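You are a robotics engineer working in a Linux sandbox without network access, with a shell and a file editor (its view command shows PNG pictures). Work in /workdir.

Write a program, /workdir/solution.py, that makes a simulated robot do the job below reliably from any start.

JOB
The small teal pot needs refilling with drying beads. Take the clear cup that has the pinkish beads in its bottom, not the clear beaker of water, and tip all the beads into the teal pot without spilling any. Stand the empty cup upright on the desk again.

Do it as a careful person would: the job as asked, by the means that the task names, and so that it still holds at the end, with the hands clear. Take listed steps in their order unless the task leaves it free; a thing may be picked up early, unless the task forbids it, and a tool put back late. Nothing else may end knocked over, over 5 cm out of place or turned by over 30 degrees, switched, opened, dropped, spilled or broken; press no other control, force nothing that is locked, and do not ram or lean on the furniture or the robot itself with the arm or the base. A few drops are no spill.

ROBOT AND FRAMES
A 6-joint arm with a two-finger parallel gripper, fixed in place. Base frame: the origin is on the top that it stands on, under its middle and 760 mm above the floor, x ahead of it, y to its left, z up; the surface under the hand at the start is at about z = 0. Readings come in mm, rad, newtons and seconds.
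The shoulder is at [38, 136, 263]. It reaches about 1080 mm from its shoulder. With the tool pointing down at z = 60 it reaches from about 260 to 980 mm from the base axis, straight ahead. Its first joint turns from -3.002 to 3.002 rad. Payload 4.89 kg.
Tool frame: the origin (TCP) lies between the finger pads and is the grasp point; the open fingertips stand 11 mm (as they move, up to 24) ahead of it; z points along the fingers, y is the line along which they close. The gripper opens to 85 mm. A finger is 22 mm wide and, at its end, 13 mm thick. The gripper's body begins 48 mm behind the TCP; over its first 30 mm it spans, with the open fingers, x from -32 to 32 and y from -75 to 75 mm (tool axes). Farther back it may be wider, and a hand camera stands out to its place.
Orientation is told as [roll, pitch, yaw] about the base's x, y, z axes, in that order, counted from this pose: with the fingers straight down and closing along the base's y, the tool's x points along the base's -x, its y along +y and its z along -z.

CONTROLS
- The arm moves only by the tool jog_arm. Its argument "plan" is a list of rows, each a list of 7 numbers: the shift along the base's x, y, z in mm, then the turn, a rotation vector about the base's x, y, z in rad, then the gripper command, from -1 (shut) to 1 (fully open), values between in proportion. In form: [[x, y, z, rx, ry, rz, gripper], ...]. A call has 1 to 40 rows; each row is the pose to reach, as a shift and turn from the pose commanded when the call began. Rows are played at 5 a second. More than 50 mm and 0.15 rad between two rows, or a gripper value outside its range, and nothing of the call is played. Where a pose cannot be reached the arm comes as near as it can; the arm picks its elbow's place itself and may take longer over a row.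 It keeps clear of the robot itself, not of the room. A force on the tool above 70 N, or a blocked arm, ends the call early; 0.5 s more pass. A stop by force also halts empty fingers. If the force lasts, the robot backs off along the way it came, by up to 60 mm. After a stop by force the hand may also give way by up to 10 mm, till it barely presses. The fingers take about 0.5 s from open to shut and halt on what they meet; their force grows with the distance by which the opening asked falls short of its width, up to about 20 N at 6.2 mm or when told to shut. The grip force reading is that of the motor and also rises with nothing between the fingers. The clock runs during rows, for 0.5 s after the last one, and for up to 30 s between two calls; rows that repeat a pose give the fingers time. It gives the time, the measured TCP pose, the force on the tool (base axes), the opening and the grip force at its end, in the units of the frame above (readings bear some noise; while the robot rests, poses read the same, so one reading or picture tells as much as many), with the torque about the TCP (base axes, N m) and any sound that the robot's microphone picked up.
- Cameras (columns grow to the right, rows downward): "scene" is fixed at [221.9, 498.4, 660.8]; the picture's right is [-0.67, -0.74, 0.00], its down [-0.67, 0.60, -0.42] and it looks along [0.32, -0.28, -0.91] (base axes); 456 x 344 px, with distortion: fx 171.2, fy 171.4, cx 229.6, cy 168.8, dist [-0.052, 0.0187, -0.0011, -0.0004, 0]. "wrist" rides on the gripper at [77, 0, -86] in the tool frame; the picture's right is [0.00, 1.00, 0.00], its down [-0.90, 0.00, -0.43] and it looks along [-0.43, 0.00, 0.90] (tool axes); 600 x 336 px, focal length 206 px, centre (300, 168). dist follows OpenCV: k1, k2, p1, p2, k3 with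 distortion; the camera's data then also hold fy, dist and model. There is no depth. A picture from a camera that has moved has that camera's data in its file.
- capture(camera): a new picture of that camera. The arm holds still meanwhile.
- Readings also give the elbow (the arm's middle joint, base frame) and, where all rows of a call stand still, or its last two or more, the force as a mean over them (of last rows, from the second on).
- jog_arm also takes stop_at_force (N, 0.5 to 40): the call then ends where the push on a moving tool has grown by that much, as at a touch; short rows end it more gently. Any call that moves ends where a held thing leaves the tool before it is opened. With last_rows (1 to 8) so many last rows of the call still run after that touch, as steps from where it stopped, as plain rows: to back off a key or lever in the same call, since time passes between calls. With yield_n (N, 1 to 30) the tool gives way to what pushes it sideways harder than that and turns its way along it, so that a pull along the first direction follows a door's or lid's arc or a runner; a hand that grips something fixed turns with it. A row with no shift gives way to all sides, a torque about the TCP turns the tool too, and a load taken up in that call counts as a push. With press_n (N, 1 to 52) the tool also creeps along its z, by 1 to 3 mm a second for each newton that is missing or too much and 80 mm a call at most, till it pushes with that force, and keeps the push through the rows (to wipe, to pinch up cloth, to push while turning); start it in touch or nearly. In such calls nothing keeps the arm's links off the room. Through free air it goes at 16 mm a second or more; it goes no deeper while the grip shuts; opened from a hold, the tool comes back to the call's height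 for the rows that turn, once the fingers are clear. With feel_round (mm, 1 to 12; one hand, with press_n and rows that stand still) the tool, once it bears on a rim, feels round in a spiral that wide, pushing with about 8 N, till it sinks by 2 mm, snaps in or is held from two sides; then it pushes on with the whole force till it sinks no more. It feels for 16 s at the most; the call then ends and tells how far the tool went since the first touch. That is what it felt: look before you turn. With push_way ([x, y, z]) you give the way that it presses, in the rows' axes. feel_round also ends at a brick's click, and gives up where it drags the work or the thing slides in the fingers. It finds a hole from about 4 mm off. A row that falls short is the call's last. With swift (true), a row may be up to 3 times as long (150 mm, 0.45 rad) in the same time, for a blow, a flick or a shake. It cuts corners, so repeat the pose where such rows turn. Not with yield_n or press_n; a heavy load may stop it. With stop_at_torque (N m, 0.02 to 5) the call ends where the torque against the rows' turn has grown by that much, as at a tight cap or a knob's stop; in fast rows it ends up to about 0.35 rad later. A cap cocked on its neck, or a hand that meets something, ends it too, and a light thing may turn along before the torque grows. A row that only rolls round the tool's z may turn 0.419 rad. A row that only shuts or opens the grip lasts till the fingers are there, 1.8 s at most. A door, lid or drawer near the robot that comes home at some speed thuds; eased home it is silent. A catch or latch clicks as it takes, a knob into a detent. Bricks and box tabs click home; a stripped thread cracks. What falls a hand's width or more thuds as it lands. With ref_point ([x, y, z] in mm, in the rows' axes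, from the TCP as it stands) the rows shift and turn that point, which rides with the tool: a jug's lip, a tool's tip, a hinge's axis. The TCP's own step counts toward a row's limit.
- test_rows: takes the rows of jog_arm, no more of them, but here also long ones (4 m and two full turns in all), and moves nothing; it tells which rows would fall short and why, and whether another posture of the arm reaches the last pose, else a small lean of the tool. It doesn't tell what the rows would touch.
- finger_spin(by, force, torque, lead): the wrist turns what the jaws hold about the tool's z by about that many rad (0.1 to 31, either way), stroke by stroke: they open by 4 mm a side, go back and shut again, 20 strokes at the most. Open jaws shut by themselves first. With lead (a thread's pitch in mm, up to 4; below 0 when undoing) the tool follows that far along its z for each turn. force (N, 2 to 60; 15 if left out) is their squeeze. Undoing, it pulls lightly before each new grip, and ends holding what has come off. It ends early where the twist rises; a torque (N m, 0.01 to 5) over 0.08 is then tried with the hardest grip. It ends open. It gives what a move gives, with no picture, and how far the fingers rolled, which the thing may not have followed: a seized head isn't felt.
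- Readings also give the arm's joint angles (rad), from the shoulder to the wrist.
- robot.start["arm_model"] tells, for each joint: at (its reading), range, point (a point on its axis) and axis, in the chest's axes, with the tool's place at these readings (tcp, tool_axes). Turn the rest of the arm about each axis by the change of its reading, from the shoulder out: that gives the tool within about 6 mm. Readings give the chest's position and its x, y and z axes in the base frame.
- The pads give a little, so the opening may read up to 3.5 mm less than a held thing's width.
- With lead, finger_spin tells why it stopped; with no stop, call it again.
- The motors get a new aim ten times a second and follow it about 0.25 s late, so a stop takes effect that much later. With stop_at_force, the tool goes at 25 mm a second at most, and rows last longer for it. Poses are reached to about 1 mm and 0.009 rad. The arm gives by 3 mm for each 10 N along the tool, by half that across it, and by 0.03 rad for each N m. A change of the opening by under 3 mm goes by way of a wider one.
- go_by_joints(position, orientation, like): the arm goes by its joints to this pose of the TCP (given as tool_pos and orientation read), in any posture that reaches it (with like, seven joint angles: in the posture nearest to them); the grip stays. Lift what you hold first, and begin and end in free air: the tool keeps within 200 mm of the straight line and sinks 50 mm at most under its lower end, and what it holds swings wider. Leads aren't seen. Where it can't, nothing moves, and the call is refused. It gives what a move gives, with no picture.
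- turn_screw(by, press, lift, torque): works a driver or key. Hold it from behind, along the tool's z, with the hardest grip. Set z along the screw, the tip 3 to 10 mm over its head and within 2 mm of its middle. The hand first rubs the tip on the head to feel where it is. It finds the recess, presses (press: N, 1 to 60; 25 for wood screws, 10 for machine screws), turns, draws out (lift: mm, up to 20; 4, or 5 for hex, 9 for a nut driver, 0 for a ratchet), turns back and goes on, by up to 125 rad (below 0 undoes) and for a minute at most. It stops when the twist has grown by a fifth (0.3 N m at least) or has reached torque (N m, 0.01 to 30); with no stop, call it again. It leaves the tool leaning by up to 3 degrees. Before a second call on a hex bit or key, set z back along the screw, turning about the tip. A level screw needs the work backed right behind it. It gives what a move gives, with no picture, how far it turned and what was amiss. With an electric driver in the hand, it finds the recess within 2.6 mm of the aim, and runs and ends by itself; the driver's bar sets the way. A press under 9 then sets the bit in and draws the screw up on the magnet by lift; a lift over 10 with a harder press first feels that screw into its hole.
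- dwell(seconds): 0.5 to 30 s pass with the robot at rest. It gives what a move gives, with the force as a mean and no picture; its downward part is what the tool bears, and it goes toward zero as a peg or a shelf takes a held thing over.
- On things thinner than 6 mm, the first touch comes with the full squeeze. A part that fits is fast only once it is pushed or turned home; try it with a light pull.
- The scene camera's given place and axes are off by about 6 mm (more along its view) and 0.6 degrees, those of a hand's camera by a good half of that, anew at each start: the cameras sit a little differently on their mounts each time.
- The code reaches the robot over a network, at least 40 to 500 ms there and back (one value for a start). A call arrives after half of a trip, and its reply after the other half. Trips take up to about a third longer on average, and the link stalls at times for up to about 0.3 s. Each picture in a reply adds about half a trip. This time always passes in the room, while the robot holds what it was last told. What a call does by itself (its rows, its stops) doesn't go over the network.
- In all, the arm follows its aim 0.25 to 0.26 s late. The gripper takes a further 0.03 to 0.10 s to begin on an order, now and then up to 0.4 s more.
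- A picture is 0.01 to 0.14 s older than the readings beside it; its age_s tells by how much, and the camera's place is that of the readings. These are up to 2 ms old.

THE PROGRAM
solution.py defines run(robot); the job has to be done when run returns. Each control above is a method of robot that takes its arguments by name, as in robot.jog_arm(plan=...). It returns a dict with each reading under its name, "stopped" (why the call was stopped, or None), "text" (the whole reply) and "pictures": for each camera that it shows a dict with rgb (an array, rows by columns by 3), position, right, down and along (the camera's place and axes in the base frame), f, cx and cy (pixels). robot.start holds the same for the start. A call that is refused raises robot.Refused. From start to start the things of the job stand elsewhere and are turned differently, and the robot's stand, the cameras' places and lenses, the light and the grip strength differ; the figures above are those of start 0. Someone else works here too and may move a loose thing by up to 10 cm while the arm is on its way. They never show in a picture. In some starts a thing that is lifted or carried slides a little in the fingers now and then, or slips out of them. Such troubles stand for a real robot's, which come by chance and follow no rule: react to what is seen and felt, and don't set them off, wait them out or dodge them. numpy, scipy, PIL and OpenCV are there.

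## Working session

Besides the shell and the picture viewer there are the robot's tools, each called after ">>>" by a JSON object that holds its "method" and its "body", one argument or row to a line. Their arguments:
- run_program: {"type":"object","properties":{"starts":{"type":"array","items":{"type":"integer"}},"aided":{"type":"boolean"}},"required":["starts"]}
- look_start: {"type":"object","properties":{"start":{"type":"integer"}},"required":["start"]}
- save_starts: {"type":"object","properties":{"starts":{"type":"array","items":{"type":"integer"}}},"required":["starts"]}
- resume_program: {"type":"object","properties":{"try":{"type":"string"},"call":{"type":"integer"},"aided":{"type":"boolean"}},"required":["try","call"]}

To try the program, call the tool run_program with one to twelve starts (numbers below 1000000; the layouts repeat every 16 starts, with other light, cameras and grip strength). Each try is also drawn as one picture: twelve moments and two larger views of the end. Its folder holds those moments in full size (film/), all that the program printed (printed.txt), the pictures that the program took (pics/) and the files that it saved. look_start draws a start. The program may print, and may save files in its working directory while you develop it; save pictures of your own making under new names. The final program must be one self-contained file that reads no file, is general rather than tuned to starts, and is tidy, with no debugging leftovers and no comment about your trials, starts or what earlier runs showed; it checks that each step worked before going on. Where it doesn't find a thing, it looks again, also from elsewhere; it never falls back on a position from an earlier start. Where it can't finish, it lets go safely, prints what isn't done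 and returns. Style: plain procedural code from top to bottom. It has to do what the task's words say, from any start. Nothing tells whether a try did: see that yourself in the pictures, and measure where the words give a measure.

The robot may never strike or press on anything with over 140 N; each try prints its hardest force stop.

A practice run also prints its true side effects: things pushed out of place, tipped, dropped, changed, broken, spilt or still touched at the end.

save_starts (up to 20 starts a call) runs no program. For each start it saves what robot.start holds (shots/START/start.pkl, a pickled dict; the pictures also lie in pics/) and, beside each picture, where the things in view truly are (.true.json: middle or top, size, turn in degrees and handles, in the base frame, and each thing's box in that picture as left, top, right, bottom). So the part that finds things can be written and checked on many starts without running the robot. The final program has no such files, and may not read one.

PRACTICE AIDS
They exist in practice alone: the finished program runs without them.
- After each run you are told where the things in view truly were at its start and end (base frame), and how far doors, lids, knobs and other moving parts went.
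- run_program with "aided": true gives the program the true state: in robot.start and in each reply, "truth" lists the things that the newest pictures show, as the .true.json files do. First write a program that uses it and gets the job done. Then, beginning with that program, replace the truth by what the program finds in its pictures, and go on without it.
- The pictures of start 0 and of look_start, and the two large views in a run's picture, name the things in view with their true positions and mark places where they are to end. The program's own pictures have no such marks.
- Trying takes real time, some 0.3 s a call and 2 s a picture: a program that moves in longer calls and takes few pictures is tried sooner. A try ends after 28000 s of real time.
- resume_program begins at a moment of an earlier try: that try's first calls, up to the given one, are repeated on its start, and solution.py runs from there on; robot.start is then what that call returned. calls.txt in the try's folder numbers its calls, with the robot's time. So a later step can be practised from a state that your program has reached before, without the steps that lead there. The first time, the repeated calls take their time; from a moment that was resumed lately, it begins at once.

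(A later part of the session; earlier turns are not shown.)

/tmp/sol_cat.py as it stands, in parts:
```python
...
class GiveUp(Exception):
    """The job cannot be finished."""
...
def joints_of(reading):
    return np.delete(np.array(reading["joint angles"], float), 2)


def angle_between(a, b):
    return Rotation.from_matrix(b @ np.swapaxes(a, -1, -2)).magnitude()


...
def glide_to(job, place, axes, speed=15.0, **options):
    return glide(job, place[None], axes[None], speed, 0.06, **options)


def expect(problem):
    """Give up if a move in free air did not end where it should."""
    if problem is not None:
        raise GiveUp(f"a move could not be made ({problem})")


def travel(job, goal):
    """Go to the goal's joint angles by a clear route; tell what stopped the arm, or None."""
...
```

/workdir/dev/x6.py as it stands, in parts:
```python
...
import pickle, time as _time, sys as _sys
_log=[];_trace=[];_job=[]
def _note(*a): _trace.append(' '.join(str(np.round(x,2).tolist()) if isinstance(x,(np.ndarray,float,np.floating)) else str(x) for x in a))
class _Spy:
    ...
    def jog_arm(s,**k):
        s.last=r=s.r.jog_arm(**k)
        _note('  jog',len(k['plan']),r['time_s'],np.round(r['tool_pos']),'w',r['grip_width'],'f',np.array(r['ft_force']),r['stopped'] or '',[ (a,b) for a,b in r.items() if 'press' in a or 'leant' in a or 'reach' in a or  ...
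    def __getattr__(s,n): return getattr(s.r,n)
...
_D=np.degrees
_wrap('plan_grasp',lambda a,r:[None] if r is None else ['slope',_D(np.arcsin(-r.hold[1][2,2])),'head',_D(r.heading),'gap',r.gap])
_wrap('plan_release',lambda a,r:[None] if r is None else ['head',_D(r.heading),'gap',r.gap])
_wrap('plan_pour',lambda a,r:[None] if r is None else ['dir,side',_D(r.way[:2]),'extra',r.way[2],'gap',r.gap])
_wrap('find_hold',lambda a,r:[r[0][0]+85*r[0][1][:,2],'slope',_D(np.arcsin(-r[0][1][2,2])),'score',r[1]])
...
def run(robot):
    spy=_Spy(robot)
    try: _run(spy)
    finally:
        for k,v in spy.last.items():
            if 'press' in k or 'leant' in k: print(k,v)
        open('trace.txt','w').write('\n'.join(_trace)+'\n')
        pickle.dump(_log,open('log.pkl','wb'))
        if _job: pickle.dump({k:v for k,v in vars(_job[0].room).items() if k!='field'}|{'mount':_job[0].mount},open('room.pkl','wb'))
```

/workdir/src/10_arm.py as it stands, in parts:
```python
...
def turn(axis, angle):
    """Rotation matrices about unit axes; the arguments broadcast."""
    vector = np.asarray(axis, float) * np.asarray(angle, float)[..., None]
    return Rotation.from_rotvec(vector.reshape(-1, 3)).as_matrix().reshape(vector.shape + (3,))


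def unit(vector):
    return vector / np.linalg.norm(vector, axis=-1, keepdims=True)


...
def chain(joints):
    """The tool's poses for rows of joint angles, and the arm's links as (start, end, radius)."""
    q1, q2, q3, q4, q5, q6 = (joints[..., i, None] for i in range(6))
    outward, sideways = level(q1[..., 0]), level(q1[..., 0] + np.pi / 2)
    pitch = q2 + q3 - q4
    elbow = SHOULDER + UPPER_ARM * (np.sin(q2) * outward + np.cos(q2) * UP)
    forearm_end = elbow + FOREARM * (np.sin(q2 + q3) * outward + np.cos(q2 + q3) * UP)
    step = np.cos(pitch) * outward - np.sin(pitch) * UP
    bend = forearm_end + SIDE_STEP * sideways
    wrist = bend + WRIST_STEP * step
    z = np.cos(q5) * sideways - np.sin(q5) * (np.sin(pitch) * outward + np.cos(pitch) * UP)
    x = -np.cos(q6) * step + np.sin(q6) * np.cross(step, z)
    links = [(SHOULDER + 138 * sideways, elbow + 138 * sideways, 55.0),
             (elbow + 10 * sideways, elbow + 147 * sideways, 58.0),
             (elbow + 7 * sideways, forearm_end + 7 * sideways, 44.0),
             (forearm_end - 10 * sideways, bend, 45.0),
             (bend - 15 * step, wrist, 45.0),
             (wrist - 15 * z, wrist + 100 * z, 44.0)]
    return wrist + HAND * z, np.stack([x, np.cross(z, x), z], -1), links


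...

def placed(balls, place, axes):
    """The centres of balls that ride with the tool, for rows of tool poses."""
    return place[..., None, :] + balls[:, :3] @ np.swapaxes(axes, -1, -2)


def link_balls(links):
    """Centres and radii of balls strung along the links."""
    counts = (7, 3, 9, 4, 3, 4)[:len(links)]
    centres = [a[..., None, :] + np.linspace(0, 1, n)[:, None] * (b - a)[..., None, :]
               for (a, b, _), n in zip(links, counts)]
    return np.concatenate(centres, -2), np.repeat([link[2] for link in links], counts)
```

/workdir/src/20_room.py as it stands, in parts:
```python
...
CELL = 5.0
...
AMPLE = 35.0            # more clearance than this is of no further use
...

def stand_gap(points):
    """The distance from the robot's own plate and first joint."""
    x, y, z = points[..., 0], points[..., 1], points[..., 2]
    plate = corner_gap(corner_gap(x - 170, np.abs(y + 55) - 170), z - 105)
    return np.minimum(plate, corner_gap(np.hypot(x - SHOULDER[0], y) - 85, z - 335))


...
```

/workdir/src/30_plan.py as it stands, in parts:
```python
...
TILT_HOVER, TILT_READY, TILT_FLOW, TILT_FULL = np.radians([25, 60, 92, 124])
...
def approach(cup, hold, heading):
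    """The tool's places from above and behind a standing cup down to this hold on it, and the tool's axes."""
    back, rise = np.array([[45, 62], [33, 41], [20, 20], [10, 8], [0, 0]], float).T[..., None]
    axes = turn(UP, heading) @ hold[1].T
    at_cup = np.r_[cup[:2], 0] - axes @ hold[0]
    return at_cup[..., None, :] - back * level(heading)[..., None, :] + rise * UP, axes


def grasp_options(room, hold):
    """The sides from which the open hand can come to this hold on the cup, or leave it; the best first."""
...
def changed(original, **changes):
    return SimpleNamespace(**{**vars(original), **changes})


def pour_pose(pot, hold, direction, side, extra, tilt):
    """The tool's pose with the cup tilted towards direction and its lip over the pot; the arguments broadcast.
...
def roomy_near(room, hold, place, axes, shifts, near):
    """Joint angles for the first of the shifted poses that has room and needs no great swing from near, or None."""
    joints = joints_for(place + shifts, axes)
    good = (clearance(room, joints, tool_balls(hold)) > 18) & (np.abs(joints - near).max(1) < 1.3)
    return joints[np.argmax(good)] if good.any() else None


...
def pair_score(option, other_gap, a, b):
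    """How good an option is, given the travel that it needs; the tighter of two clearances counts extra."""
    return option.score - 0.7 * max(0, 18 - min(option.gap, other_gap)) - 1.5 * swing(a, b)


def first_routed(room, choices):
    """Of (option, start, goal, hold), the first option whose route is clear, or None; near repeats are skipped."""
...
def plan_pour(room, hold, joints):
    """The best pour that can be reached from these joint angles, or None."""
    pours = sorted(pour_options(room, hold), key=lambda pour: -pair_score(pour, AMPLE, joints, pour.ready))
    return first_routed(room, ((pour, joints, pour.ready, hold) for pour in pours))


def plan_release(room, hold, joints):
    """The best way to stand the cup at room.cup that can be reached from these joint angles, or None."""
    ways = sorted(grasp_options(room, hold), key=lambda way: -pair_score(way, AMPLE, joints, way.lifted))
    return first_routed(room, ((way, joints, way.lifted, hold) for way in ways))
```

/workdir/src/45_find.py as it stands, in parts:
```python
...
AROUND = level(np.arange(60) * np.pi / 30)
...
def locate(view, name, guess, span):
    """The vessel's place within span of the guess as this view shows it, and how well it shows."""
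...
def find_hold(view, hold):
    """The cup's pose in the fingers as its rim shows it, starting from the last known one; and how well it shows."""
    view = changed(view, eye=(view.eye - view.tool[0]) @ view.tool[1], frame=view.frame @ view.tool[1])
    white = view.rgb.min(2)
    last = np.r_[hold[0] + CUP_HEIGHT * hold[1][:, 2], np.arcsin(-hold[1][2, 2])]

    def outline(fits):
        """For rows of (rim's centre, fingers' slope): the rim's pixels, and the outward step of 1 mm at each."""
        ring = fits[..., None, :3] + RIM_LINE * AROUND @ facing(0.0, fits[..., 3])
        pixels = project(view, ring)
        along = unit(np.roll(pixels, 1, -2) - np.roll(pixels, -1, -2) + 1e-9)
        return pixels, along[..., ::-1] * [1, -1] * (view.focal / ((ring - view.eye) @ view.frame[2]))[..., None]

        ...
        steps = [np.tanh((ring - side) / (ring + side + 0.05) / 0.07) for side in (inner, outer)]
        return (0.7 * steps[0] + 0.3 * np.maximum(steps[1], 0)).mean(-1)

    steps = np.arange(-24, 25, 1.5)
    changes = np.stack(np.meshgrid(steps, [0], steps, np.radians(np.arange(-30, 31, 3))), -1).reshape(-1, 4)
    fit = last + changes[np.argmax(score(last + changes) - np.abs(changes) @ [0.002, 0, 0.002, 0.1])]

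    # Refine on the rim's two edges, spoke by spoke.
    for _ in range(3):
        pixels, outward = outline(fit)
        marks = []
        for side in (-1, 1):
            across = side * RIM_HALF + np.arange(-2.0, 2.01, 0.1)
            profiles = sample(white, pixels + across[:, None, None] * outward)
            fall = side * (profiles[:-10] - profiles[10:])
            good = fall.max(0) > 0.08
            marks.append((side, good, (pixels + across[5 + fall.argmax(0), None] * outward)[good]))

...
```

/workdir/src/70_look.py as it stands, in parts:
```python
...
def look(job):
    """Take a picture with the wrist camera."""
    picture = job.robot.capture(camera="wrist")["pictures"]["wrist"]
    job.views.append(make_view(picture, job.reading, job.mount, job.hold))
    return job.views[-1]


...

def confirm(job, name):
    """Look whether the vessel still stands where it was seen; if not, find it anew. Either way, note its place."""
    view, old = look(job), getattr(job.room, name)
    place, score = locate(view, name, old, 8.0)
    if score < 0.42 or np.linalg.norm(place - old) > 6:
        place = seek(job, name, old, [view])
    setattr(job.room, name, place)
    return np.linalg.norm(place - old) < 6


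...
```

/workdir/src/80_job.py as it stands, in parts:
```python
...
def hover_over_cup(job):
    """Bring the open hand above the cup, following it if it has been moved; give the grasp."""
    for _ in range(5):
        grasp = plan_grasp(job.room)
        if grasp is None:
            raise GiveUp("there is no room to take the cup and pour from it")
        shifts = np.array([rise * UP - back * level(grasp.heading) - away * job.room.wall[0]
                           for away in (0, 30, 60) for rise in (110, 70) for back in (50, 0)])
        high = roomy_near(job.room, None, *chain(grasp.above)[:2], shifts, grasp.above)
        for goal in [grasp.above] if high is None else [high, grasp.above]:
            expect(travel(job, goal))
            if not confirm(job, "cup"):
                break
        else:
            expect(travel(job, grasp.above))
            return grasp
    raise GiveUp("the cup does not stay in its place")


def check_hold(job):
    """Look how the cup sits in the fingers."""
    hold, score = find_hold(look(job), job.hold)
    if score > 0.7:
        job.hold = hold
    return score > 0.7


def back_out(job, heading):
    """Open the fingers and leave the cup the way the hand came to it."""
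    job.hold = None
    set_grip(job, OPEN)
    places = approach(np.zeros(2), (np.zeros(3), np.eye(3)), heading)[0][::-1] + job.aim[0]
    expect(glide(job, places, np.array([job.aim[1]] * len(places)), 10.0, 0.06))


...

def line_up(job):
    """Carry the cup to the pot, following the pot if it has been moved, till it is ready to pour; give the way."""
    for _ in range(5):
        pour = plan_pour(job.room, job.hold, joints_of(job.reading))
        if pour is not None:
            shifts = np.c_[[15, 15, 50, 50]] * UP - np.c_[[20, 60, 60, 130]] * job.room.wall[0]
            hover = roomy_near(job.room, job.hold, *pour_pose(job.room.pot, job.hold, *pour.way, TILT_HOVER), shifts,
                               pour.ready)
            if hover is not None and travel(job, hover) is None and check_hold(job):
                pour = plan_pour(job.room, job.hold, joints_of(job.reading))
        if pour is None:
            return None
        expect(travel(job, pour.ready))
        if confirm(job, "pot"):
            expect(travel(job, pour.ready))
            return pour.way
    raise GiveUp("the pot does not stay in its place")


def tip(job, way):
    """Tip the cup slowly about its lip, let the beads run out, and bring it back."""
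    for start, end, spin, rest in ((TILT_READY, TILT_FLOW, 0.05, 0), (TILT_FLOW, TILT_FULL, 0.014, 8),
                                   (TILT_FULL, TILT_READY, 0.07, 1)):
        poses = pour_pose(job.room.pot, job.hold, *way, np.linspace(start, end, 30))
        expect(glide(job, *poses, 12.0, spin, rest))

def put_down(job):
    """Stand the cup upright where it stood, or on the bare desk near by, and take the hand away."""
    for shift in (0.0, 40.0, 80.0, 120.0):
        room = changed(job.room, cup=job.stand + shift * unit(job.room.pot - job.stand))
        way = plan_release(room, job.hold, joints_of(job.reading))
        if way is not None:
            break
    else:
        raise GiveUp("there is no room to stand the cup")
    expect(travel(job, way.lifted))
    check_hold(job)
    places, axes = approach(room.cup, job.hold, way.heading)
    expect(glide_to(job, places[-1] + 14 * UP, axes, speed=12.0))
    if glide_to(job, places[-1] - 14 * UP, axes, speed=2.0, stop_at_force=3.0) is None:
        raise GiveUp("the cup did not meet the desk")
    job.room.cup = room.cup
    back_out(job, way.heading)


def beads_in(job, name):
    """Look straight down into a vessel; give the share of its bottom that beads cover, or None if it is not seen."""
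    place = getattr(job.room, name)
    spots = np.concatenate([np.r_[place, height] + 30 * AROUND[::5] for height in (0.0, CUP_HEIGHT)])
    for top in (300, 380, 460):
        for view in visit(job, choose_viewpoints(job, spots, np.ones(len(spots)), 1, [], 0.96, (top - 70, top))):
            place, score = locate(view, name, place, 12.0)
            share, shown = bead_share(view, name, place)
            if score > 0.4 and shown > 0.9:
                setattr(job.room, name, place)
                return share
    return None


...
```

View /workdir/dev/a.png

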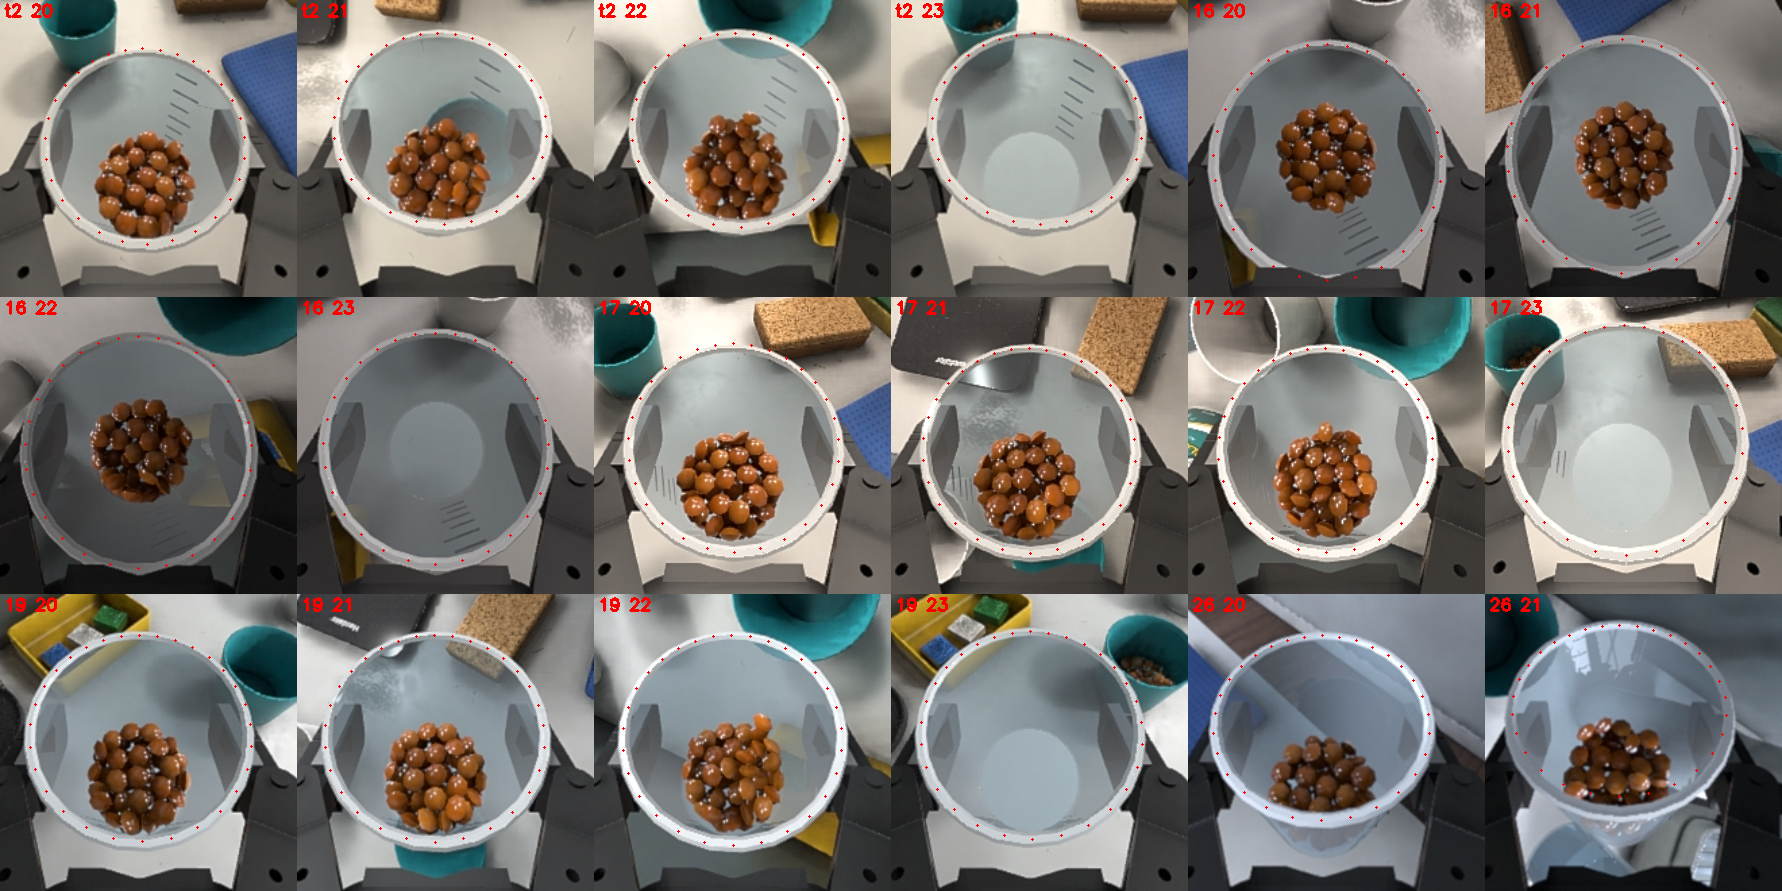

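```bash
cd /workdir/dev; for R in 32.6 33.2 33.8; do for H in 1.2 1.5 1.9; do echo -n "$R $H "; R=$R H=$H Q=1 python t24.py 013 014; done; done
```

```text
32.6 1.2 mean [ 1.3 -0.7 -1.4  0.9] sd [1.1 0.9 1.4 2.1] max [5.  3.1 4.  6.5] 0.3263511657714844
32.6 1.5 mean [ 1.2 -0.8 -1.3  1.2] sd [1.  0.9 1.8 2.2] max [3.8 3.3 4.6 6.5] 0.31372666358947754
32.6 1.9 mean [ 1.5 -0.8 -0.3  0.8] sd [1.4 0.9 1.5 1.8] max [4.9 3.2 4.  4.5] 0.3084549903869629
33.2 1.2 mean [ 0.5 -0.7  0.   1. ] sd [1.2 0.9 1.5 2.2] max [4.  3.  3.1 7.1] 0.3325653076171875
33.2 1.5 mean [ 0.2 -0.8 -0.1  1.2] sd [0.9 0.9 1.8 2.2] max [2.8 3.3 3.3 6.2] 0.3240222930908203
33.2 1.9 mean [ 0.3 -0.8  0.7  0.9] sd [1.3 0.9 1.9 2.2] max [3.4 3.1 4.4 8. ] 0.32642340660095215
33.8 1.2 mean [-0.5 -0.7  1.4  0.9] sd [1.1 0.9 1.3 1.9] max [3.1 3.  4.1 6.3] 0.3287231922149658
33.8 1.5 mean [-0.7 -0.7  1.2  1.2] sd [0.9 0.9 1.8 2.2] max [2.4 3.2 4.7 6.2] 0.30118441581726074
33.8 1.9 mean [-0.5 -0.7  2.   1. ] sd [1.2 0.9 1.9 2.1] max [2.4 3.1 5.4 7.4] 0.3189666271209717
```

```bash
cd /workdir; cat dev/t3.py; cd dev; time python t3.py 2>&1 | cut -c1-200; cd ..; python - <<'E'
s=open('src/10_arm.py').read()
s=s.replace('''             (forearm_end - 10 * sideways, bend, 45.0),
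             (bend - 15 * step, wrist, 45.0),
             (wrist - 15 * z, wrist + 100 * z, 44.0)]''','''             (forearm_end - 15 * sideways, forearm_end + 25 * sideways, 64.0),
             (bend - 55 * sideways, bend - 25 * step, 52.0),
             (bend + 25 * step, wrist - 25 * z, 52.0),
             (wrist + 25 * z, wrist + 100 * z, 44.0)]''').replace("(7, 3, 9, 4, 3, 4)","(7, 3, 9, 2, 2, 3, 3)")
open('src/10_arm.py','w').write(s)
s=open('src/45_find.py').read()
s=s.replace('''    for _ in range(3):
        pixels, outward = outline(fit)''','''    for _ in range(6):
        pixels, outward = outline(fit)''')
open('src/45_find.py','w').write(s)
E
cd dev; Q=1 python t24.py 013 014;  time python t3.py 2>&1 | cut -c1-200
```

```text
from lib import *
import time
m=load();rooms={}
def rep(i,room):
    t0=time.time();g=m.plan_grasp(room);R,o=desk(i);a0=np.arctan2(R[0,1],R[0,0])
    s=f'{i} cup {to_desk(i,room.cup)} pot {to_desk(i,room.pot)} '
    if g is None: print(s,'NONE');return
    t1=time.time();p=m.plan_pour(room,g.hold,g.lifted);D=np.degrees
    print(s,f'slope {D(np.arcsin(-g.hold[1][2,2])):.0f} head {D(g.heading-a0)%360:.0f} gap {g.gap:.0f} | dir {D(p.way[0]-a0)%360:.0f} side {D(p.way[1]):.0f} extra {p.way[2]} gap {p.gap:.0f} swing {m.swing(g.lifted,p.ready):.1f} {t1-t0:.1f}s',flush=True)
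def room_of(i):
    k={0:0,5:0,8:0,13:13}.get(i,1)
    if k not in rooms: rooms[k]=true_room(m,k)
    return rooms[k]
if __name__=='__main__':
  for i in range(16):
    room=room_of(i);t=truth(i)
    room.cup=np.array(t['desiccant cup']['centre'][:2]);room.pot=np.array(t['desiccant pot']['centre'][:2])
    rep(i,room)
0 cup [-128.   522.6] pot [-306.9  476.6]  slope 38 head 75 gap 34 | dir 25 side 0 extra 0.0 gap 22 swing 4.9 1.1s
1 cup [-250.8  411.5] pot [-98.8 456.1]  slope 30 head 338 gap 42 | dir 255 side -15 extra 0.0 gap 21 swing 3.5 1.2s
2 cup [-331.4  424.3] pot [-167.4  437. ]  slope 30 head 345 gap 42 | dir 265 side -30 extra 0.0 gap 24 swing 3.4 1.5s
3 cup [-287.6  470.9] pot [-149.   462.4]  slope 30 head 45 gap 42 | dir 265 side -30 extra 0.0 gap 22 swing 4.5 1.4s
4 cup [-216.2  502.8] pot [-129.2  390.3]  slope 30 head 45 gap 38 | dir 95 side 30 extra 0.0 gap 22 swing 3.5 1.2s
5 cup [-316.8  427.1] pot [-160.5  475.9]  slope 30 head 165 gap 36 | dir 165 side 15 extra 0.0 gap 26 swing 2.7 1.7s
6 cup [-344.9  492.9] pot [-204.1  504.9]  slope 30 head 45 gap 40 | dir 285 side -30 extra 0.0 gap 23 swing 3.5 1.5s
7 cup [-342.7  485.1] pot [-120.7  427.1]  slope 38 head 150 gap 36 | dir 155 side 0 extra 0.0 gap 22 swing 3.6 1.3s
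8 cup [-306.2  498.5] pot [-172.5  429.9]  slope 38 head 83 gap 42 | dir 125 side 45 extra 7.0 gap 32 swing 2.1 1.6s
9 cup [-358.3  388.9] pot [-105.9  491.4]  slope 30 head 338 gap 39 | dir 265 side -30 extra 0.0 gap 19 swing 3.2 1.2s
10 cup [-346.3  396.7] pot [-57.8 620.1]  slope 14 head 202 gap 24 | dir 135 side 60 extra 15.0 gap 10 swing 7.4 1.6s
11 cup [-192.1  406.6] pot [-89.6 598.2]  slope 22 head 338 gap 34 | dir 145 side 45 extra 7.0 gap 25 swing 7.8 1.8s
12 cup [-237.4  477.3] pot [-137.7  425.7]  slope 38 head 30 gap 33 | dir 245 side -15 extra 0.0 gap 21 swing 4.4 1.3s
13 cup [-291.3  384. ] pot [-24.8 579.8]  slope 22 head 82 gap 14 | dir 135 side 75 extra 15.0 gap 8 swing 2.2 0.5s
14 cup [-186.5  439.1] pot [-86.1 606. ]  slope 22 head 345 gap 34 | dir 145 side 45 extra 7.0 gap 21 swing 8.0 1.9s
15 cup [-267.8  507.7] pot [-178.   398.1]  slope 30 head 52 gap 35 | dir 105 side 45 extra 7.0 gap 28 swing 2.7 1.0s
mean [ 0.2 -0.8 -0.1  1.2] sd [0.9 0.9 1.8 2.1] max [2.8 3.2 3.3 6.4] 0.3301868438720703
0 cup [-128.   522.6] pot [-306.9  476.6]  slope 38 head 68 gap 33 | dir 345 side 0 extra 0.0 gap 25 swing 5.5 0.9s
1 cup [-250.8  411.5] pot [-98.8 456.1]  slope 30 head 345 gap 42 | dir 255 side -30 extra 0.0 gap 19 swing 3.1 1.1s
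2 cup [-331.4  424.3] pot [-167.4  437. ]  slope 30 head 352 gap 42 | dir 265 side -30 extra 0.0 gap 24 swing 3.5 1.3s
3 cup [-287.6  470.9] pot [-149.   462.4]  slope 30 head 45 gap 42 | dir 255 side -30 extra 0.0 gap 22 swing 4.9 1.3s
4 cup [-216.2  502.8] pot [-129.2  390.3]  slope 38 head 52 gap 39 | dir 115 side 45 extra 7.0 gap 24 swing 2.7 1.0s
5 cup [-316.8  427.1] pot [-160.5  475.9]  slope 30 head 0 gap 42 | dir 265 side -30 extra 0.0 gap 23 swing 3.4 1.4s
6 cup [-344.9  492.9] pot [-204.1  504.9]  slope 30 head 45 gap 40 | dir 265 side -30 extra 0.0 gap 23 swing 4.4 1.3s
7 cup [-342.7  485.1] pot [-120.7  427.1]  slope 38 head 150 gap 36 | dir 155 side 0 extra 0.0 gap 22 swing 3.6 1.2s
8 cup [-306.2  498.5] pot [-172.5  429.9]  slope 30 head 60 gap 35 | dir 125 side 45 extra 7.0 gap 30 swing 3.0 1.5s
9 cup [-358.3  388.9] pot [-105.9  491.4]  slope 30 head 345 gap 36 | dir 255 side -30 extra 0.0 gap 19 swing 3.4 1.1s
10 cup [-346.3  396.7] pot [-57.8 620.1]  slope 14 head 202 gap 24 | dir 135 side 60 extra 15.0 gap 10 swing 7.4 1.7s
11 cup [-192.1  406.6] pot [-89.6 598.2]  slope 22 head 345 gap 34 | dir 145 side 45 extra 7.0 gap 25 swing 7.9 1.7s
12 cup [-237.4  477.3] pot [-137.7  425.7]  slope 38 head 30 gap 33 | dir 235 side -15 extra 0.0 gap 24 swing 4.6 1.2s
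13 cup [-291.3  384. ] pot [-24.8 579.8]  slope 22 head 75 gap 14 | dir 135 side 75 extra 15.0 gap 8 swing 2.3 0.5s
14 cup [-186.5  439.1] pot [-86.1 606. ]  slope 22 head 38 gap 34 | dir 145 side 45 extra 7.0 gap 21 swing 8.1 2.2s
15 cup [-267.8  507.7] pot [-178.   398.1]  slope 46 head 83 gap 35 | dir 125 side 45 extra 7.0 gap 28 swing 2.0 0.9s
real	0m36.639s
user	0m31.400s
sys	0m5.385s

real	0m35.021s
user	0m29.782s
sys	0m5.419s
```

```bash
cd /workdir; python - <<'E'
s=open('src/30_plan.py').read()
a=s.index('def plan_release')
s=s[:a]+'''def plan_release(room, hold, joints):
    """The best way to stand the cup at room.cup that can be reached from these joint angles, or None.

    Where the hand needs the room, the cup touches down leaning a little and rights itself as it is let go.
    """
    ways = [changed(way, score=way.score - 1.2 * abs(lean)) for lean in (0, 4, -4, 8, -8, 12)
            for way in grasp_options(room, (hold[0], turn([0, 1, 0], np.radians(lean)) @ hold[1]))]
    ways.sort(key=lambda way: -pair_score(way, AMPLE, joints, way.lifted))
    return first_routed(room, ((way, joints, way.lifted, hold) for way in ways))
'''
open('src/30_plan.py','w').write(s)

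s=open('src/70_look.py').read()
s=s.replace('''def confirm(job, name):
    """Look whether the vessel still stands where it was seen; if not, find it anew. Either way, note its place."""
    view, old = look(job), getattr(job.room, name)
''','''def confirm(job, name, view):
    """Tell whether the vessel still stands where it was seen; if not, find it anew. Either way, note its place."""
    old = getattr(job.room, name)
''')
open('src/70_look.py','w').write(s)

s=open('src/80_job.py').read()
s=s.replace('if not confirm(job, "cup"):','if not confirm(job, "cup", look(job)):')
a=s.index('def check_hold');b=s.index('def back_out')
s=s[:a]+'''def check_hold(job, view):
    """Tell whether the cup still sits in the fingers as it did; if it has slid, note how it sits now."""
    hold, score = find_hold(view, job.hold)
    shift = np.linalg.norm(rim_of(hold) - rim_of(job.hold))
    if score > 0.55 and (shift > 3.0 or angle_between(hold[1], job.hold[1]) > 0.1):
        job.hold = hold
        return False
    return True


'''+s[b:]
s=s.replace('''            check_hold(job)
            return
''','''            check_hold(job, look(job))
            return
''')
a=s.index('def line_up');b=s.index('def tip')
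s=s[:a]+'''def line_up(job):
    """Carry the cup to the pot and lean it till it is ready to pour; give the way to pour, or None if there is none.

    The plan is made anew whenever the cup has slid or the pot has been moved.
    """
    for _ in range(8):
        pour = plan_pour(job.room, job.hold, joints_of(job.reading))
        if pour is None:
            return None
        shifts = np.c_[[15, 15, 50, 50]] * UP - np.c_[[20, 60, 60, 130]] * job.room.wall[0]
        hover = roomy_near(job.room, job.hold, *pour_pose(job.room.pot, job.hold, *pour.way, TILT_HOVER), shifts,
                           pour.ready)
        far = np.linalg.norm(chain(pour.ready)[0] - job.aim[0]) > 90
        if far and hover is not None and travel(job, hover) is None and not check_hold(job, look(job)):
            continue
        expect(travel(job, pour.ready))
        view = look(job)
        if check_hold(job, view) & confirm(job, "pot", view):
            expect(travel(job, pour.ready))
            return pour.way
    raise GiveUp("the cup or the pot does not stay in its place")


'''+s[b:]
a=s.index('def put_down');b=s.index('def beads_in')
s=s[:a]+'''def choose_stand(job):
    """Where and how to stand the cup: where it stood, or else on the bare desk between there and the pot."""
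    for shift in np.arange(0.0, 200.0, 25.0):
        place = job.stand + shift * unit(job.room.pot - job.stand)
        if np.linalg.norm(place - job.room.pot) > 90 and (shift == 0 or is_bare(job.room, place)):
            way = plan_release(changed(job.room, cup=place), job.hold, joints_of(job.reading))
            if way is not None:
                return place, way
    raise GiveUp("there is no room to stand the cup")


def put_down(job):
    """Stand the cup upright on the desk and take the hand away."""
    for _ in range(6):
        place, way = choose_stand(job)
        expect(travel(job, way.lifted))
        if check_hold(job, look(job)):
            break
    else:
        raise GiveUp("the cup does not stay still in the fingers")
    places, axes = approach(place, way.hold, way.heading)
    expect(glide_to(job, places[-1] + 16 * UP, axes, speed=12.0))
    if glide_to(job, places[-1] - 12 * UP, axes, speed=2.0, stop_at_force=3.0) is None:
        raise GiveUp("the cup did not meet the desk")
    job.room.cup = place
    back_out(job, way.heading)


'''+s[b:]
s=s.replace("place, score = locate(view, name, place, 12.0)","place, score = locate(view, name, place, 30.0)")
open('src/80_job.py','w').write(s)

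s=open('src/20_room.py').read()
s=s.replace('''def stand_gap(''','''def is_bare(room, place):
    """Whether the map shows room for the cup to stand at this place."""
    cells = np.rint((place + 40 * AROUND[:, :2] * np.c_[[0.3, 0.7, 1.0]][..., None] - room.corner[:2]) / CELL).astype(int)
    return room.heights[cells[..., 0], cells[..., 1]].max() < 10


def stand_gap(''')
open('src/20_room.py','w').write(s)

s=open('src/10_arm.py').read()
s=s.replace('''def placed(''','''def rim_of(hold):
    """The middle of the held cup's rim in the tool frame."""
    return hold[0] + CUP_HEIGHT * hold[1][:, 2]


def placed(''')
open('src/10_arm.py','w').write(s)
s=open('src/45_find.py').read()
s=s.replace("np.r_[hold[0] + CUP_HEIGHT * hold[1][:, 2], np.arcsin","np.r_[rim_of(hold), np.arcsin")
open('src/45_find.py','w').write(s)
s=open('dev/x6.py').read()
s=s.replace("['head',_D(r.heading),'gap',r.gap])\n_wrap('plan_pour'","['head',_D(r.heading),'slope',_D(np.arcsin(-r.hold[1][2,2])),'gap',r.gap])\n_wrap('plan_pour'")
s=s.replace("_note('  jog',len(k['plan'])","_log.append(('jog',{a:b for a,b in r.items() if a!='pictures'}|{'plan':k['plan']})) if 0 else 0;_jogs.append({a:b for a,b in r.items() if a!='pictures'}|{'plan':k['plan'],'pic':len(_log)})\n        _note('  jog',len(k['plan'])").replace("_log=[];","_jogs=[];_log=[];").replace("pickle.dump(_log,open('log.pkl','wb'))","pickle.dump(_log,open('log.pkl','wb'));pickle.dump(_jogs,open('jogs.pkl','wb'))")
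s=s.replace("_log.append(('jog',{a:b for a,b in r.items() if a!='pictures'}|{'plan':k['plan']})) if 0 else 0;","")
open('dev/x6.py','w').write(s)
E
cat src/*.py dev/x6.py > solution.py; python -c "import solution"
```

```text
(no output)
```

>>> {"method": "run_program", "body": {
  "starts": [31,36,39,41,43,44,45,42],
  "aided": true
}}

```text
start 31: the program ran to its end; ended at 155 s after 57 calls; force stops 0; side effects: none; picture: runs/016_start31/film.png
truly, at the start (base frame, mm): desiccant cup middle [205.0, 513.0, 43.0], turned -141.0 degrees; desiccant pot middle [191.0, 372.0, 30.0], turned 28.0 degrees; masking tape middle [424.0, 470.0, 515.0], turned 124.0 degrees; pen pot middle [223.0, 640.0, 49.0], turned -45.0 degrees; masking tape middle [208.0, 685.0, 717.0], turned 124.0 degrees; failed print middle [296.0, 578.0, 8.0], turned -45.0 degrees; failed print middle [320.0, 554.0, 10.0], turned -36.0 degrees; scrap tray middle [322.0, 555.0, 18.0], turned -45.0 degrees; safety goggles middle [416.0, 465.0, 679.0], turned 135.0 degrees; failed print middle [345.0, 529.0, 11.0], turned -27.0 degrees; folded cleaning cloth middle [-14.0, 325.0, 10.0], turned -41.0 degrees
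truly, at the end (base frame, mm): desiccant cup middle [206.0, 514.0, 43.0], turned -141.0 degrees; desiccant pot middle [191.0, 372.0, 30.0], turned 28.0 degrees; folded cleaning cloth middle [-14.0, 325.0, 10.0], turned -41.0 degrees; sanding block middle [138.0, 237.0, 15.0], turned 35.0 degrees; pen pot middle [223.0, 640.0, 49.0], turned -45.0 degrees; sponge middle [60.0, 159.0, 16.0]; failed print middle [296.0, 578.0, 8.0], turned -45.0 degrees; failed print middle [320.0, 554.0, 10.0], turned -36.0 degrees; scrap tray middle [322.0, 555.0, 18.0], turned -45.0 degrees; brush cup middle [368.0, 297.0, 38.0], turned -45.0 degrees; failed print middle [345.0, 529.0, 11.0], turned -27.0 degrees; bench scale middle [237.0, 95.0, 9.0], turned -45.0 degrees; spray bottle trigger middle [501.0, 355.0, 225.0], turned to -0.0 degrees (shut 0.0, open 20.0); water beaker middle [435.0, 230.0, 55.0], turned -45.0 degrees; spray bottle middle [527.0, 329.0, 135.0], turned -45.0 degrees; masking tape middle [424.0, 470.0, 515.0], turned 124.0 degrees
truly, parts that move: spray bottle trigger turns from 0 (shut) to 20 (open) degrees: -0 at the start, -0 to -0 on the way, -0 at the end; dryer lid turns from 0 (shut) to 95 (open) degrees: -0 at the start, -0 to -0 on the way, -0 at the end; bench scale tare button slides from 0 (shut) to 2 (open) mm: -0 at the start, -0 to -0 on the way, -0 at the end; dryer start key slides from 0 (shut) to 2 (open) mm: -0 at the start, -0 to -0 on the way, -0 at the end
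The beads are in the pot and the empty cup stands upright.

start 36: the program ran to its end; ended at 148 s after 59 calls; force stops 0; side effects: none; picture: runs/016_start36/film.png
truly, at the start (base frame, mm): desiccant cup middle [238.0, 473.0, 43.0], turned -50.0 degrees; desiccant pot middle [220.0, 332.0, 30.0], turned -27.0 degrees; spray bottle trigger middle [501.0, 355.0, 225.0], turned to -0.0 degrees (shut 0.0, open 20.0); dryer lid middle [549.0, 40.0, 124.0], turned to -0.0 degrees (shut 0.0, open 95.0); water beaker middle [435.0, 230.0, 55.0], turned -45.0 degrees; spray bottle middle [527.0, 329.0, 135.0], turned -45.0 degrees; masking tape middle [423.0, 470.0, 515.0], turned 124.0 degrees; brush cup middle [368.0, 297.0, 38.0], turned -45.0 degrees; filament dryer middle [555.0, 46.0, 36.0], turned -45.0 degrees; bench scale middle [237.0, 96.0, 9.0], turned -45.0 degrees; filler tin middle [339.0, -35.0, 11.0], turned -45.0 degrees; sanding block middle [138.0, 237.0, 15.0], turned 35.0 degrees
truly, at the end (base frame, mm): desiccant cup middle [238.0, 471.0, 43.0], turned -48.0 degrees; desiccant pot middle [220.0, 332.0, 30.0], turned -27.0 degrees; sanding block middle [138.0, 237.0, 15.0], turned 35.0 degrees; folded cleaning cloth middle [-14.0, 325.0, 10.0], turned -41.0 degrees; sponge middle [60.0, 159.0, 16.0]; brush cup middle [368.0, 297.0, 38.0], turned -45.0 degrees; bench scale middle [237.0, 96.0, 9.0], turned -45.0 degrees; water beaker middle [435.0, 230.0, 55.0], turned -45.0 degrees; failed print middle [345.0, 529.0, 11.0], turned -27.0 degrees; failed print middle [320.0, 554.0, 10.0], turned -36.0 degrees; scrap tray middle [322.0, 555.0, 18.0], turned -45.0 degrees; failed print middle [295.0, 579.0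, 8.0], turned -45.0 degrees; spray bottle trigger middle [501.0, 355.0, 225.0], turned to -0.0 degrees (shut 0.0, open 20.0); pen pot middle [222.0, 640.0, 49.0], turned -45.0 degrees; bench scale tare button middle [215.0, -4.0, 19.0], slid to -0.0 (shut 0.0, open 2.0); spray bottle middle [527.0, 329.0, 135.0], turned -45.0 degrees
truly, parts that move: spray bottle trigger turns from 0 (shut) to 20 (open) degrees: -0 at the start, -0 to -0 on the way, -0 at the end; dryer lid turns from 0 (shut) to 95 (open) degrees: -0 at the start, -0 to -0 on the way, -0 at the end; bench scale tare button slides from 0 (shut) to 2 (open) mm: -0 at the start, -0 to -0 on the way, -0 at the end
The beads are in the pot and the empty cup stands upright.

start 39: the program ran to its end; ended at 168 s after 69 calls; force stops 0; side effects: none; picture: runs/016_start39/film.png
truly, at the start (base frame, mm): desiccant cup middle [136.0, 550.0, 43.0], turned 147.0 degrees; desiccant pot middle [252.0, 352.0, 30.0], turned -12.0 degrees; masking tape middle [423.0, 470.0, 515.0], turned 124.0 degrees; water beaker middle [435.0, 230.0, 55.0], turned -45.0 degrees; dryer lid middle [549.0, 40.0, 124.0], turned to -0.0 degrees (shut 0.0, open 95.0); safety goggles middle [416.0, 465.0, 679.0], turned 135.0 degrees; spray bottle middle [527.0, 329.0, 135.0], turned -45.0 degrees; brush cup middle [368.0, 297.0, 38.0], turned -45.0 degrees; bench scale middle [237.0, 96.0, 9.0], turned -45.0 degrees; sanding block middle [138.0, 237.0, 15.0], turned 35.0 degrees; bench scale tare button middle [215.0, -4.0, 19.0], slid to -0.0 (shut 0.0, open 2.0); filament dryer middle [555.0, 46.0, 36.0], turned -45.0 degrees; filler tin middle [339.0, -35.0, 11.0], turned -45.0 degrees
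truly, at the end (base frame, mm): desiccant cup middle [136.0, 549.0, 43.0], turned 25.0 degrees; desiccant pot middle [252.0, 352.0, 30.0], turned -12.0 degrees; brush cup middle [368.0, 297.0, 38.0], turned -45.0 degrees; failed print middle [345.0, 529.0, 11.0], turned -27.0 degrees; failed print middle [320.0, 554.0, 10.0], turned -36.0 degrees; scrap tray middle [322.0, 555.0, 18.0], turned -45.0 degrees; failed print middle [295.0, 579.0, 8.0], turned -45.0 degrees; sanding block middle [138.0, 237.0, 15.0], turned 35.0 degrees; pen pot middle [222.0, 640.0, 49.0], turned -45.0 degrees; folded cleaning cloth middle [-14.0, 325.0, 10.0], turned -41.0 degrees; water beaker middle [435.0, 230.0, 55.0], turned -45.0 degrees; spray bottle middle [527.0, 329.0, 135.0], turned -45.0 degrees; sponge middle [60.0, 159.0, 16.0]; masking tape middle [423.0, 470.0, 515.0], turned 124.0 degrees; bench scale middle [237.0, 96.0, 9.0], turned -45.0 degrees
truly, parts that move: dryer lid turns from 0 (shut) to 95 (open) degrees: -0 at the start, -0 to -0 on the way, -0 at the end; bench scale tare button slides from 0 (shut) to 2 (open) mm: -0 at the start, -0 to -0 on the way, -0 at the end; spray bottle trigger turns from 0 (shut) to 20 (open) degrees: -0 at the start, -0 to -0 on the way, -0 at the end
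The beads are in the pot and the empty cup stands upright.

start 41: the program ran to its end; ended at 155 s after 57 calls; force stops 0; side effects: none; picture: runs/016_start41/film.png
truly, at the start (base frame, mm): desiccant cup middle [57.0, 493.0, 43.0], turned 98.0 degrees; desiccant pot middle [308.0, 387.0, 30.0], turned 86.0 degrees; folded cleaning cloth middle [-14.0, 325.0, 10.0], turned -41.0 degrees
truly, at the end (base frame, mm): desiccant cup middle [57.0, 493.0, 43.0], turned 97.0 degrees; desiccant pot middle [308.0, 387.0, 30.0], turned 86.0 degrees; brush cup middle [368.0, 297.0, 38.0], turned -45.0 degrees; spray bottle trigger middle [501.0, 355.0, 225.0], turned to -0.0 degrees (shut 0.0, open 20.0); failed print middle [345.0, 529.0, 11.0], turned -27.0 degrees; failed print middle [320.0, 554.0, 10.0], turned -36.0 degrees; scrap tray middle [322.0, 555.0, 18.0], turned -45.0 degrees; water beaker middle [435.0, 230.0, 55.0], turned -45.0 degrees; spray bottle middle [527.0, 329.0, 135.0], turned -45.0 degrees; failed print middle [296.0, 578.0, 8.0], turned -45.0 degrees; sanding block middle [138.0, 237.0, 15.0], turned 35.0 degrees; pen pot middle [223.0, 640.0, 49.0], turned -45.0 degrees; bench scale middle [237.0, 95.0, 9.0], turned -45.0 degrees; folded cleaning cloth middle [-14.0, 325.0, 10.0], turned -41.0 degrees; sponge middle [60.0, 159.0, 16.0]; bench scale tare button middle [215.0, -4.0, 19.0], slid to -0.0 (shut 0.0, open 2.0)
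truly, parts that move: spray bottle trigger turns from 0 (shut) to 20 (open) degrees: -0 at the start, -0 to -0 on the way, -0 at the end; dryer lid turns from 0 (shut) to 95 (open) degrees: -0 at the start, -0 to -0 on the way, -0 at the end; bench scale tare button slides from 0 (shut) to 2 (open) mm: -0 at the start, -0 to -0 on the way, -0 at the end; dryer dial turns from 0 (shut) to 120 (open) degrees: 0 at the start, 0 to 0 on the way, 0 at the end
The beads are in the pot and the empty cup stands upright.

start 43: the program ran to its end; ended at 190 s after 64 calls; force stops 0; side effects: none; picture: runs/016_start43/film.png
truly, at the start (base frame, mm): desiccant cup middle [187.0, 388.0, 43.0], turned 149.0 degrees; desiccant pot middle [395.0, 451.0, 30.0], turned -105.0 degrees; masking tape middle [424.0, 470.0, 515.0], turned 124.0 degrees; safety goggles middle [416.0, 465.0, 679.0], turned 135.0 degrees; spray bottle trigger middle [501.0, 355.0, 225.0], turned to -0.0 degrees (shut 0.0, open 20.0); brush cup middle [368.0, 297.0, 38.0], turned -45.0 degrees; spray bottle middle [527.0, 329.0, 135.0], turned -45.0 degrees; failed print middle [345.0, 529.0, 11.0], turned -27.0 degrees; scrap tray middle [322.0, 555.0, 18.0], turned -45.0 degrees; failed print middle [320.0, 554.0, 10.0], turned -36.0 degrees; water beaker middle [435.0, 230.0, 55.0], turned -45.0 degrees; failed print middle [296.0, 578.0, 8.0], turned -45.0 degrees; sanding block middle [138.0, 237.0, 15.0], turned 35.0 degrees; pen pot middle [223.0, 640.0, 49.0], turned -45.0 degrees
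truly, at the end (base frame, mm): desiccant cup middle [188.0, 388.0, 43.0], turned 146.0 degrees; desiccant pot middle [395.0, 451.0, 30.0], turned -105.0 degrees; spray bottle trigger middle [501.0, 355.0, 225.0], turned to -0.0 degrees (shut 0.0, open 20.0); failed print middle [345.0, 529.0, 11.0], turned -27.0 degrees; spray bottle middle [527.0, 329.0, 135.0], turned -45.0 degrees; brush cup middle [368.0, 297.0, 38.0], turned -45.0 degrees; scrap tray middle [322.0, 555.0, 18.0], turned -45.0 degrees; failed print middle [320.0, 554.0, 10.0], turned -36.0 degrees; failed print middle [296.0, 578.0, 8.0], turned -45.0 degrees; water beaker middle [435.0, 230.0, 55.0], turned -45.0 degrees; pen pot middle [223.0, 640.0, 49.0], turned -45.0 degrees; sanding block middle [138.0, 237.0, 15.0], turned 35.0 degrees; masking tape middle [424.0, 470.0, 515.0], turned 124.0 degrees; bench scale middle [237.0, 95.0, 9.0], turned -45.0 degrees; dryer lid middle [549.0, 40.0, 124.0], turned to -0.0 degrees (shut 0.0, open 95.0); filament dryer middle [555.0, 46.0, 36.0], turned -45.0 degrees
truly, parts that move: spray bottle trigger turns from 0 (shut) to 20 (open) degrees: -0 at the start, -0 to -0 on the way, -0 at the end; dryer lid turns from 0 (shut) to 95 (open) degrees: -0 at the start, -0 to -0 on the way, -0 at the end; bench scale tare button slides from 0 (shut) to 2 (open) mm: -0 at the start, -0 to -0 on the way, -0 at the end
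The beads are in the pot and the empty cup stands upright.

start 44: the program ran to its end; ended at 195 s after 62 calls; force stops 0; side effects: none; picture: runs/016_start44/film.png
truly, at the start (base frame, mm): desiccant cup middle [205.0, 470.0, 43.0], turned 136.0 degrees; desiccant pot middle [239.0, 364.0, 30.0], turned 119.0 degrees; masking tape middle [423.0, 470.0, 515.0], turned 124.0 degrees; spray bottle trigger middle [501.0, 355.0, 225.0], turned to -0.0 degrees (shut 0.0, open 20.0); safety goggles middle [416.0, 465.0, 679.0], turned 135.0 degrees; water beaker middle [435.0, 230.0, 55.0], turned -45.0 degrees; brush cup middle [368.0, 297.0, 38.0], turned -45.0 degrees; spray bottle middle [527.0, 329.0, 135.0], turned -45.0 degrees; dryer lid middle [549.0, 40.0, 124.0], turned to -0.0 degrees (shut 0.0, open 95.0); bench scale middle [237.0, 96.0, 9.0], turned -45.0 degrees
truly, at the end (base frame, mm): desiccant cup middle [206.0, 469.0, 43.0], turned 137.0 degrees; desiccant pot middle [239.0, 364.0, 30.0], turned 119.0 degrees; brush cup middle [368.0, 297.0, 38.0], turned -45.0 degrees; sanding block middle [138.0, 237.0, 15.0], turned 35.0 degrees; failed print middle [345.0, 529.0, 11.0], turned -27.0 degrees; failed print middle [320.0, 554.0, 10.0], turned -36.0 degrees; scrap tray middle [322.0, 555.0, 18.0], turned -45.0 degrees; failed print middle [295.0, 579.0, 8.0], turned -45.0 degrees; pen pot middle [222.0, 640.0, 49.0], turned -45.0 degrees; spray bottle trigger middle [501.0, 355.0, 225.0], turned to -0.0 degrees (shut 0.0, open 20.0); folded cleaning cloth middle [-14.0, 325.0, 10.0], turned -41.0 degrees; water beaker middle [435.0, 230.0, 55.0], turned -45.0 degrees; sponge middle [60.0, 159.0, 16.0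]; spray bottle middle [527.0, 329.0, 135.0], turned -45.0 degrees; bench scale middle [237.0, 96.0, 9.0], turned -45.0 degrees; masking tape middle [423.0, 470.0, 515.0], turned 124.0 degrees
truly, parts that move: spray bottle trigger turns from 0 (shut) to 20 (open) degrees: -0 at the start, -0 to -0 on the way, -0 at the end; dryer lid turns from 0 (shut) to 95 (open) degrees: -0 at the start, -0 to -0 on the way, -0 at the end; bench scale tare button slides from 0 (shut) to 2 (open) mm: -0 at the start, -0 to -0 on the way, -0 at the end
The beads are in the pot and the empty cup stands upright.

start 45: the program ran to its end; ended at 210 s after 76 calls; force stops 0; side effects: none; picture: runs/016_start45/film.png
truly, at the start (base frame, mm): desiccant cup middle [725.0, 182.0, 43.0], turned 131.0 degrees; desiccant pot middle [675.0, -145.0, 30.0], turned 36.0 degrees; sponge middle [442.0, 223.0, 16.0]; sanding block middle [520.0, 145.0, 15.0], turned -55.0 degrees; folded cleaning cloth middle [608.0, 297.0, 10.0], turned -131.0 degrees; bench scale middle [378.0, 46.0, 9.0], turned -135.0 degrees; bench scale tare button middle [279.0, 68.0, 19.0], slid to -0.0 (shut 0.0, open 2.0)
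truly, at the end (base frame, mm): desiccant cup middle [726.0, 179.0, 43.0], turned 123.0 degrees; desiccant pot middle [675.0, -145.0, 30.0], turned 36.0 degrees; spray bottle trigger middle [638.0, -218.0, 225.0], turned to -0.0 degrees (shut 0.0, open 20.0); spray bottle middle [612.0, -244.0, 135.0], turned -135.0 degrees; brush cup middle [580.0, -85.0, 38.0], turned -135.0 degrees; water beaker middle [513.0, -152.0, 55.0], turned -135.0 degrees; failed print middle [812.0, -62.0, 11.0], turned -117.0 degrees; scrap tray middle [838.0, -39.0, 18.0], turned -135.0 degrees; failed print middle [837.0, -37.0, 10.0], turned -126.0 degrees; failed print middle [861.0, -13.0, 8.0], turned -135.0 degrees; pen pot middle [923.0, 60.0, 49.0], turned -135.0 degrees; sanding block middle [520.0, 145.0, 15.0], turned -55.0 degrees; masking tape middle [752.0, -141.0, 515.0], turned 34.0 degrees; bench scale middle [378.0, 46.0, 9.0], turned -135.0 degrees; dryer lid middle [322.0, -266.0, 124.0], turned to -0.0 degrees (shut 0.0, open 95.0); filament dryer middle [328.0, -272.0, 36.0], turned -135.0 degrees
truly, parts that move: bench scale tare button slides from 0 (shut) to 2 (open) mm: -0 at the start, -0 to -0 on the way, -0 at the end; dryer lid turns from 0 (shut) to 95 (open) degrees: -0 at the start, -0 to -0 on the way, -0 at the end; spray bottle trigger turns from 0 (shut) to 20 (open) degrees: -0 at the start, -0 to -0 on the way, -0 at the end; dryer start key slides from 0 (shut) to 2 (open) mm: -0 at the start, -0 to -0 on the way, -0 at the end; large printer spool turntable turns from 0 (shut) to 360 (open) degrees: -0 at the start, -0 to -0 on the way, -0 at the end; dryer dial turns from 0 (shut) to 120 (open) degrees: 0 at the start, 0 to 0 on the way,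 0 at the end
The beads are in the pot and the empty cup stands upright.

start 42: the program ran to its end; ended at 173 s after 64 calls; force stops 0; side effects: none; picture: runs/016_start42/film.png
truly, at the start (base frame, mm): desiccant cup middle [71.0, 490.0, 43.0], turned 160.0 degrees; desiccant pot middle [433.0, 444.0, 30.0], turned 43.0 degrees; masking tape middle [423.0, 470.0, 515.0], turned 124.0 degrees; spray bottle trigger middle [501.0, 355.0, 225.0], turned to -0.0 degrees (shut 0.0, open 20.0); safety goggles middle [416.0, 465.0, 679.0], turned 135.0 degrees; brush cup middle [368.0, 297.0, 38.0], turned -45.0 degrees; failed print middle [345.0, 529.0, 11.0], turned -27.0 degrees; failed print middle [320.0, 554.0, 10.0], turned -36.0 degrees; scrap tray middle [322.0, 555.0, 18.0], turned -45.0 degrees; sanding block middle [138.0, 237.0, 15.0], turned 35.0 degrees; spray bottle middle [527.0, 329.0, 135.0], turned -45.0 degrees; failed print middle [295.0, 579.0, 8.0], turned -45.0 degrees; water beaker middle [435.0, 230.0, 55.0], turned -45.0 degrees; pen pot middle [222.0, 640.0, 49.0], turned -45.0 degrees; folded cleaning cloth middle [-14.0, 325.0, 10.0], turned -41.0 degrees; sponge middle [60.0, 159.0, 16.0]
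truly, at the end (base frame, mm): desiccant cup middle [69.0, 490.0, 43.0], turned 160.0 degrees; desiccant pot middle [433.0, 444.0, 30.0], turned 43.0 degrees; spray bottle trigger middle [501.0, 355.0, 225.0], turned to -0.0 degrees (shut 0.0, open 20.0); spray bottle middle [527.0, 329.0, 135.0], turned -45.0 degrees; brush cup middle [368.0, 297.0, 38.0], turned -45.0 degrees; failed print middle [345.0, 529.0, 11.0], turned -27.0 degrees; scrap tray middle [322.0, 555.0, 18.0], turned -45.0 degrees; failed print middle [320.0, 554.0, 10.0], turned -36.0 degrees; water beaker middle [435.0, 230.0, 55.0], turned -45.0 degrees; failed print middle [295.0, 579.0, 8.0], turned -45.0 degrees; pen pot middle [222.0, 640.0, 49.0], turned -45.0 degrees; masking tape middle [423.0, 470.0, 515.0], turned 124.0 degrees; sanding block middle [138.0, 237.0, 15.0], turned 35.0 degrees; bench scale middle [237.0, 96.0, 9.0], turned -45.0 degrees; dryer lid middle [549.0, 40.0, 124.0], turned to -0.0 degrees (shut 0.0, open 95.0); filament dryer middle [555.0, 46.0, 36.0], turned -45.0 degrees
truly, parts that move: spray bottle trigger turns from 0 (shut) to 20 (open) degrees: -0 at the start, -0 to -0 on the way, -0 at the end; dryer lid turns from 0 (shut) to 95 (open) degrees: -0 at the start, -0 to -0 on the way, -0 at the end; bench scale tare button slides from 0 (shut) to 2 (open) mm: -0 at the start, -0 to -0 on the way, -0 at the end
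The beads are in the pot and the empty cup stands upright.
```

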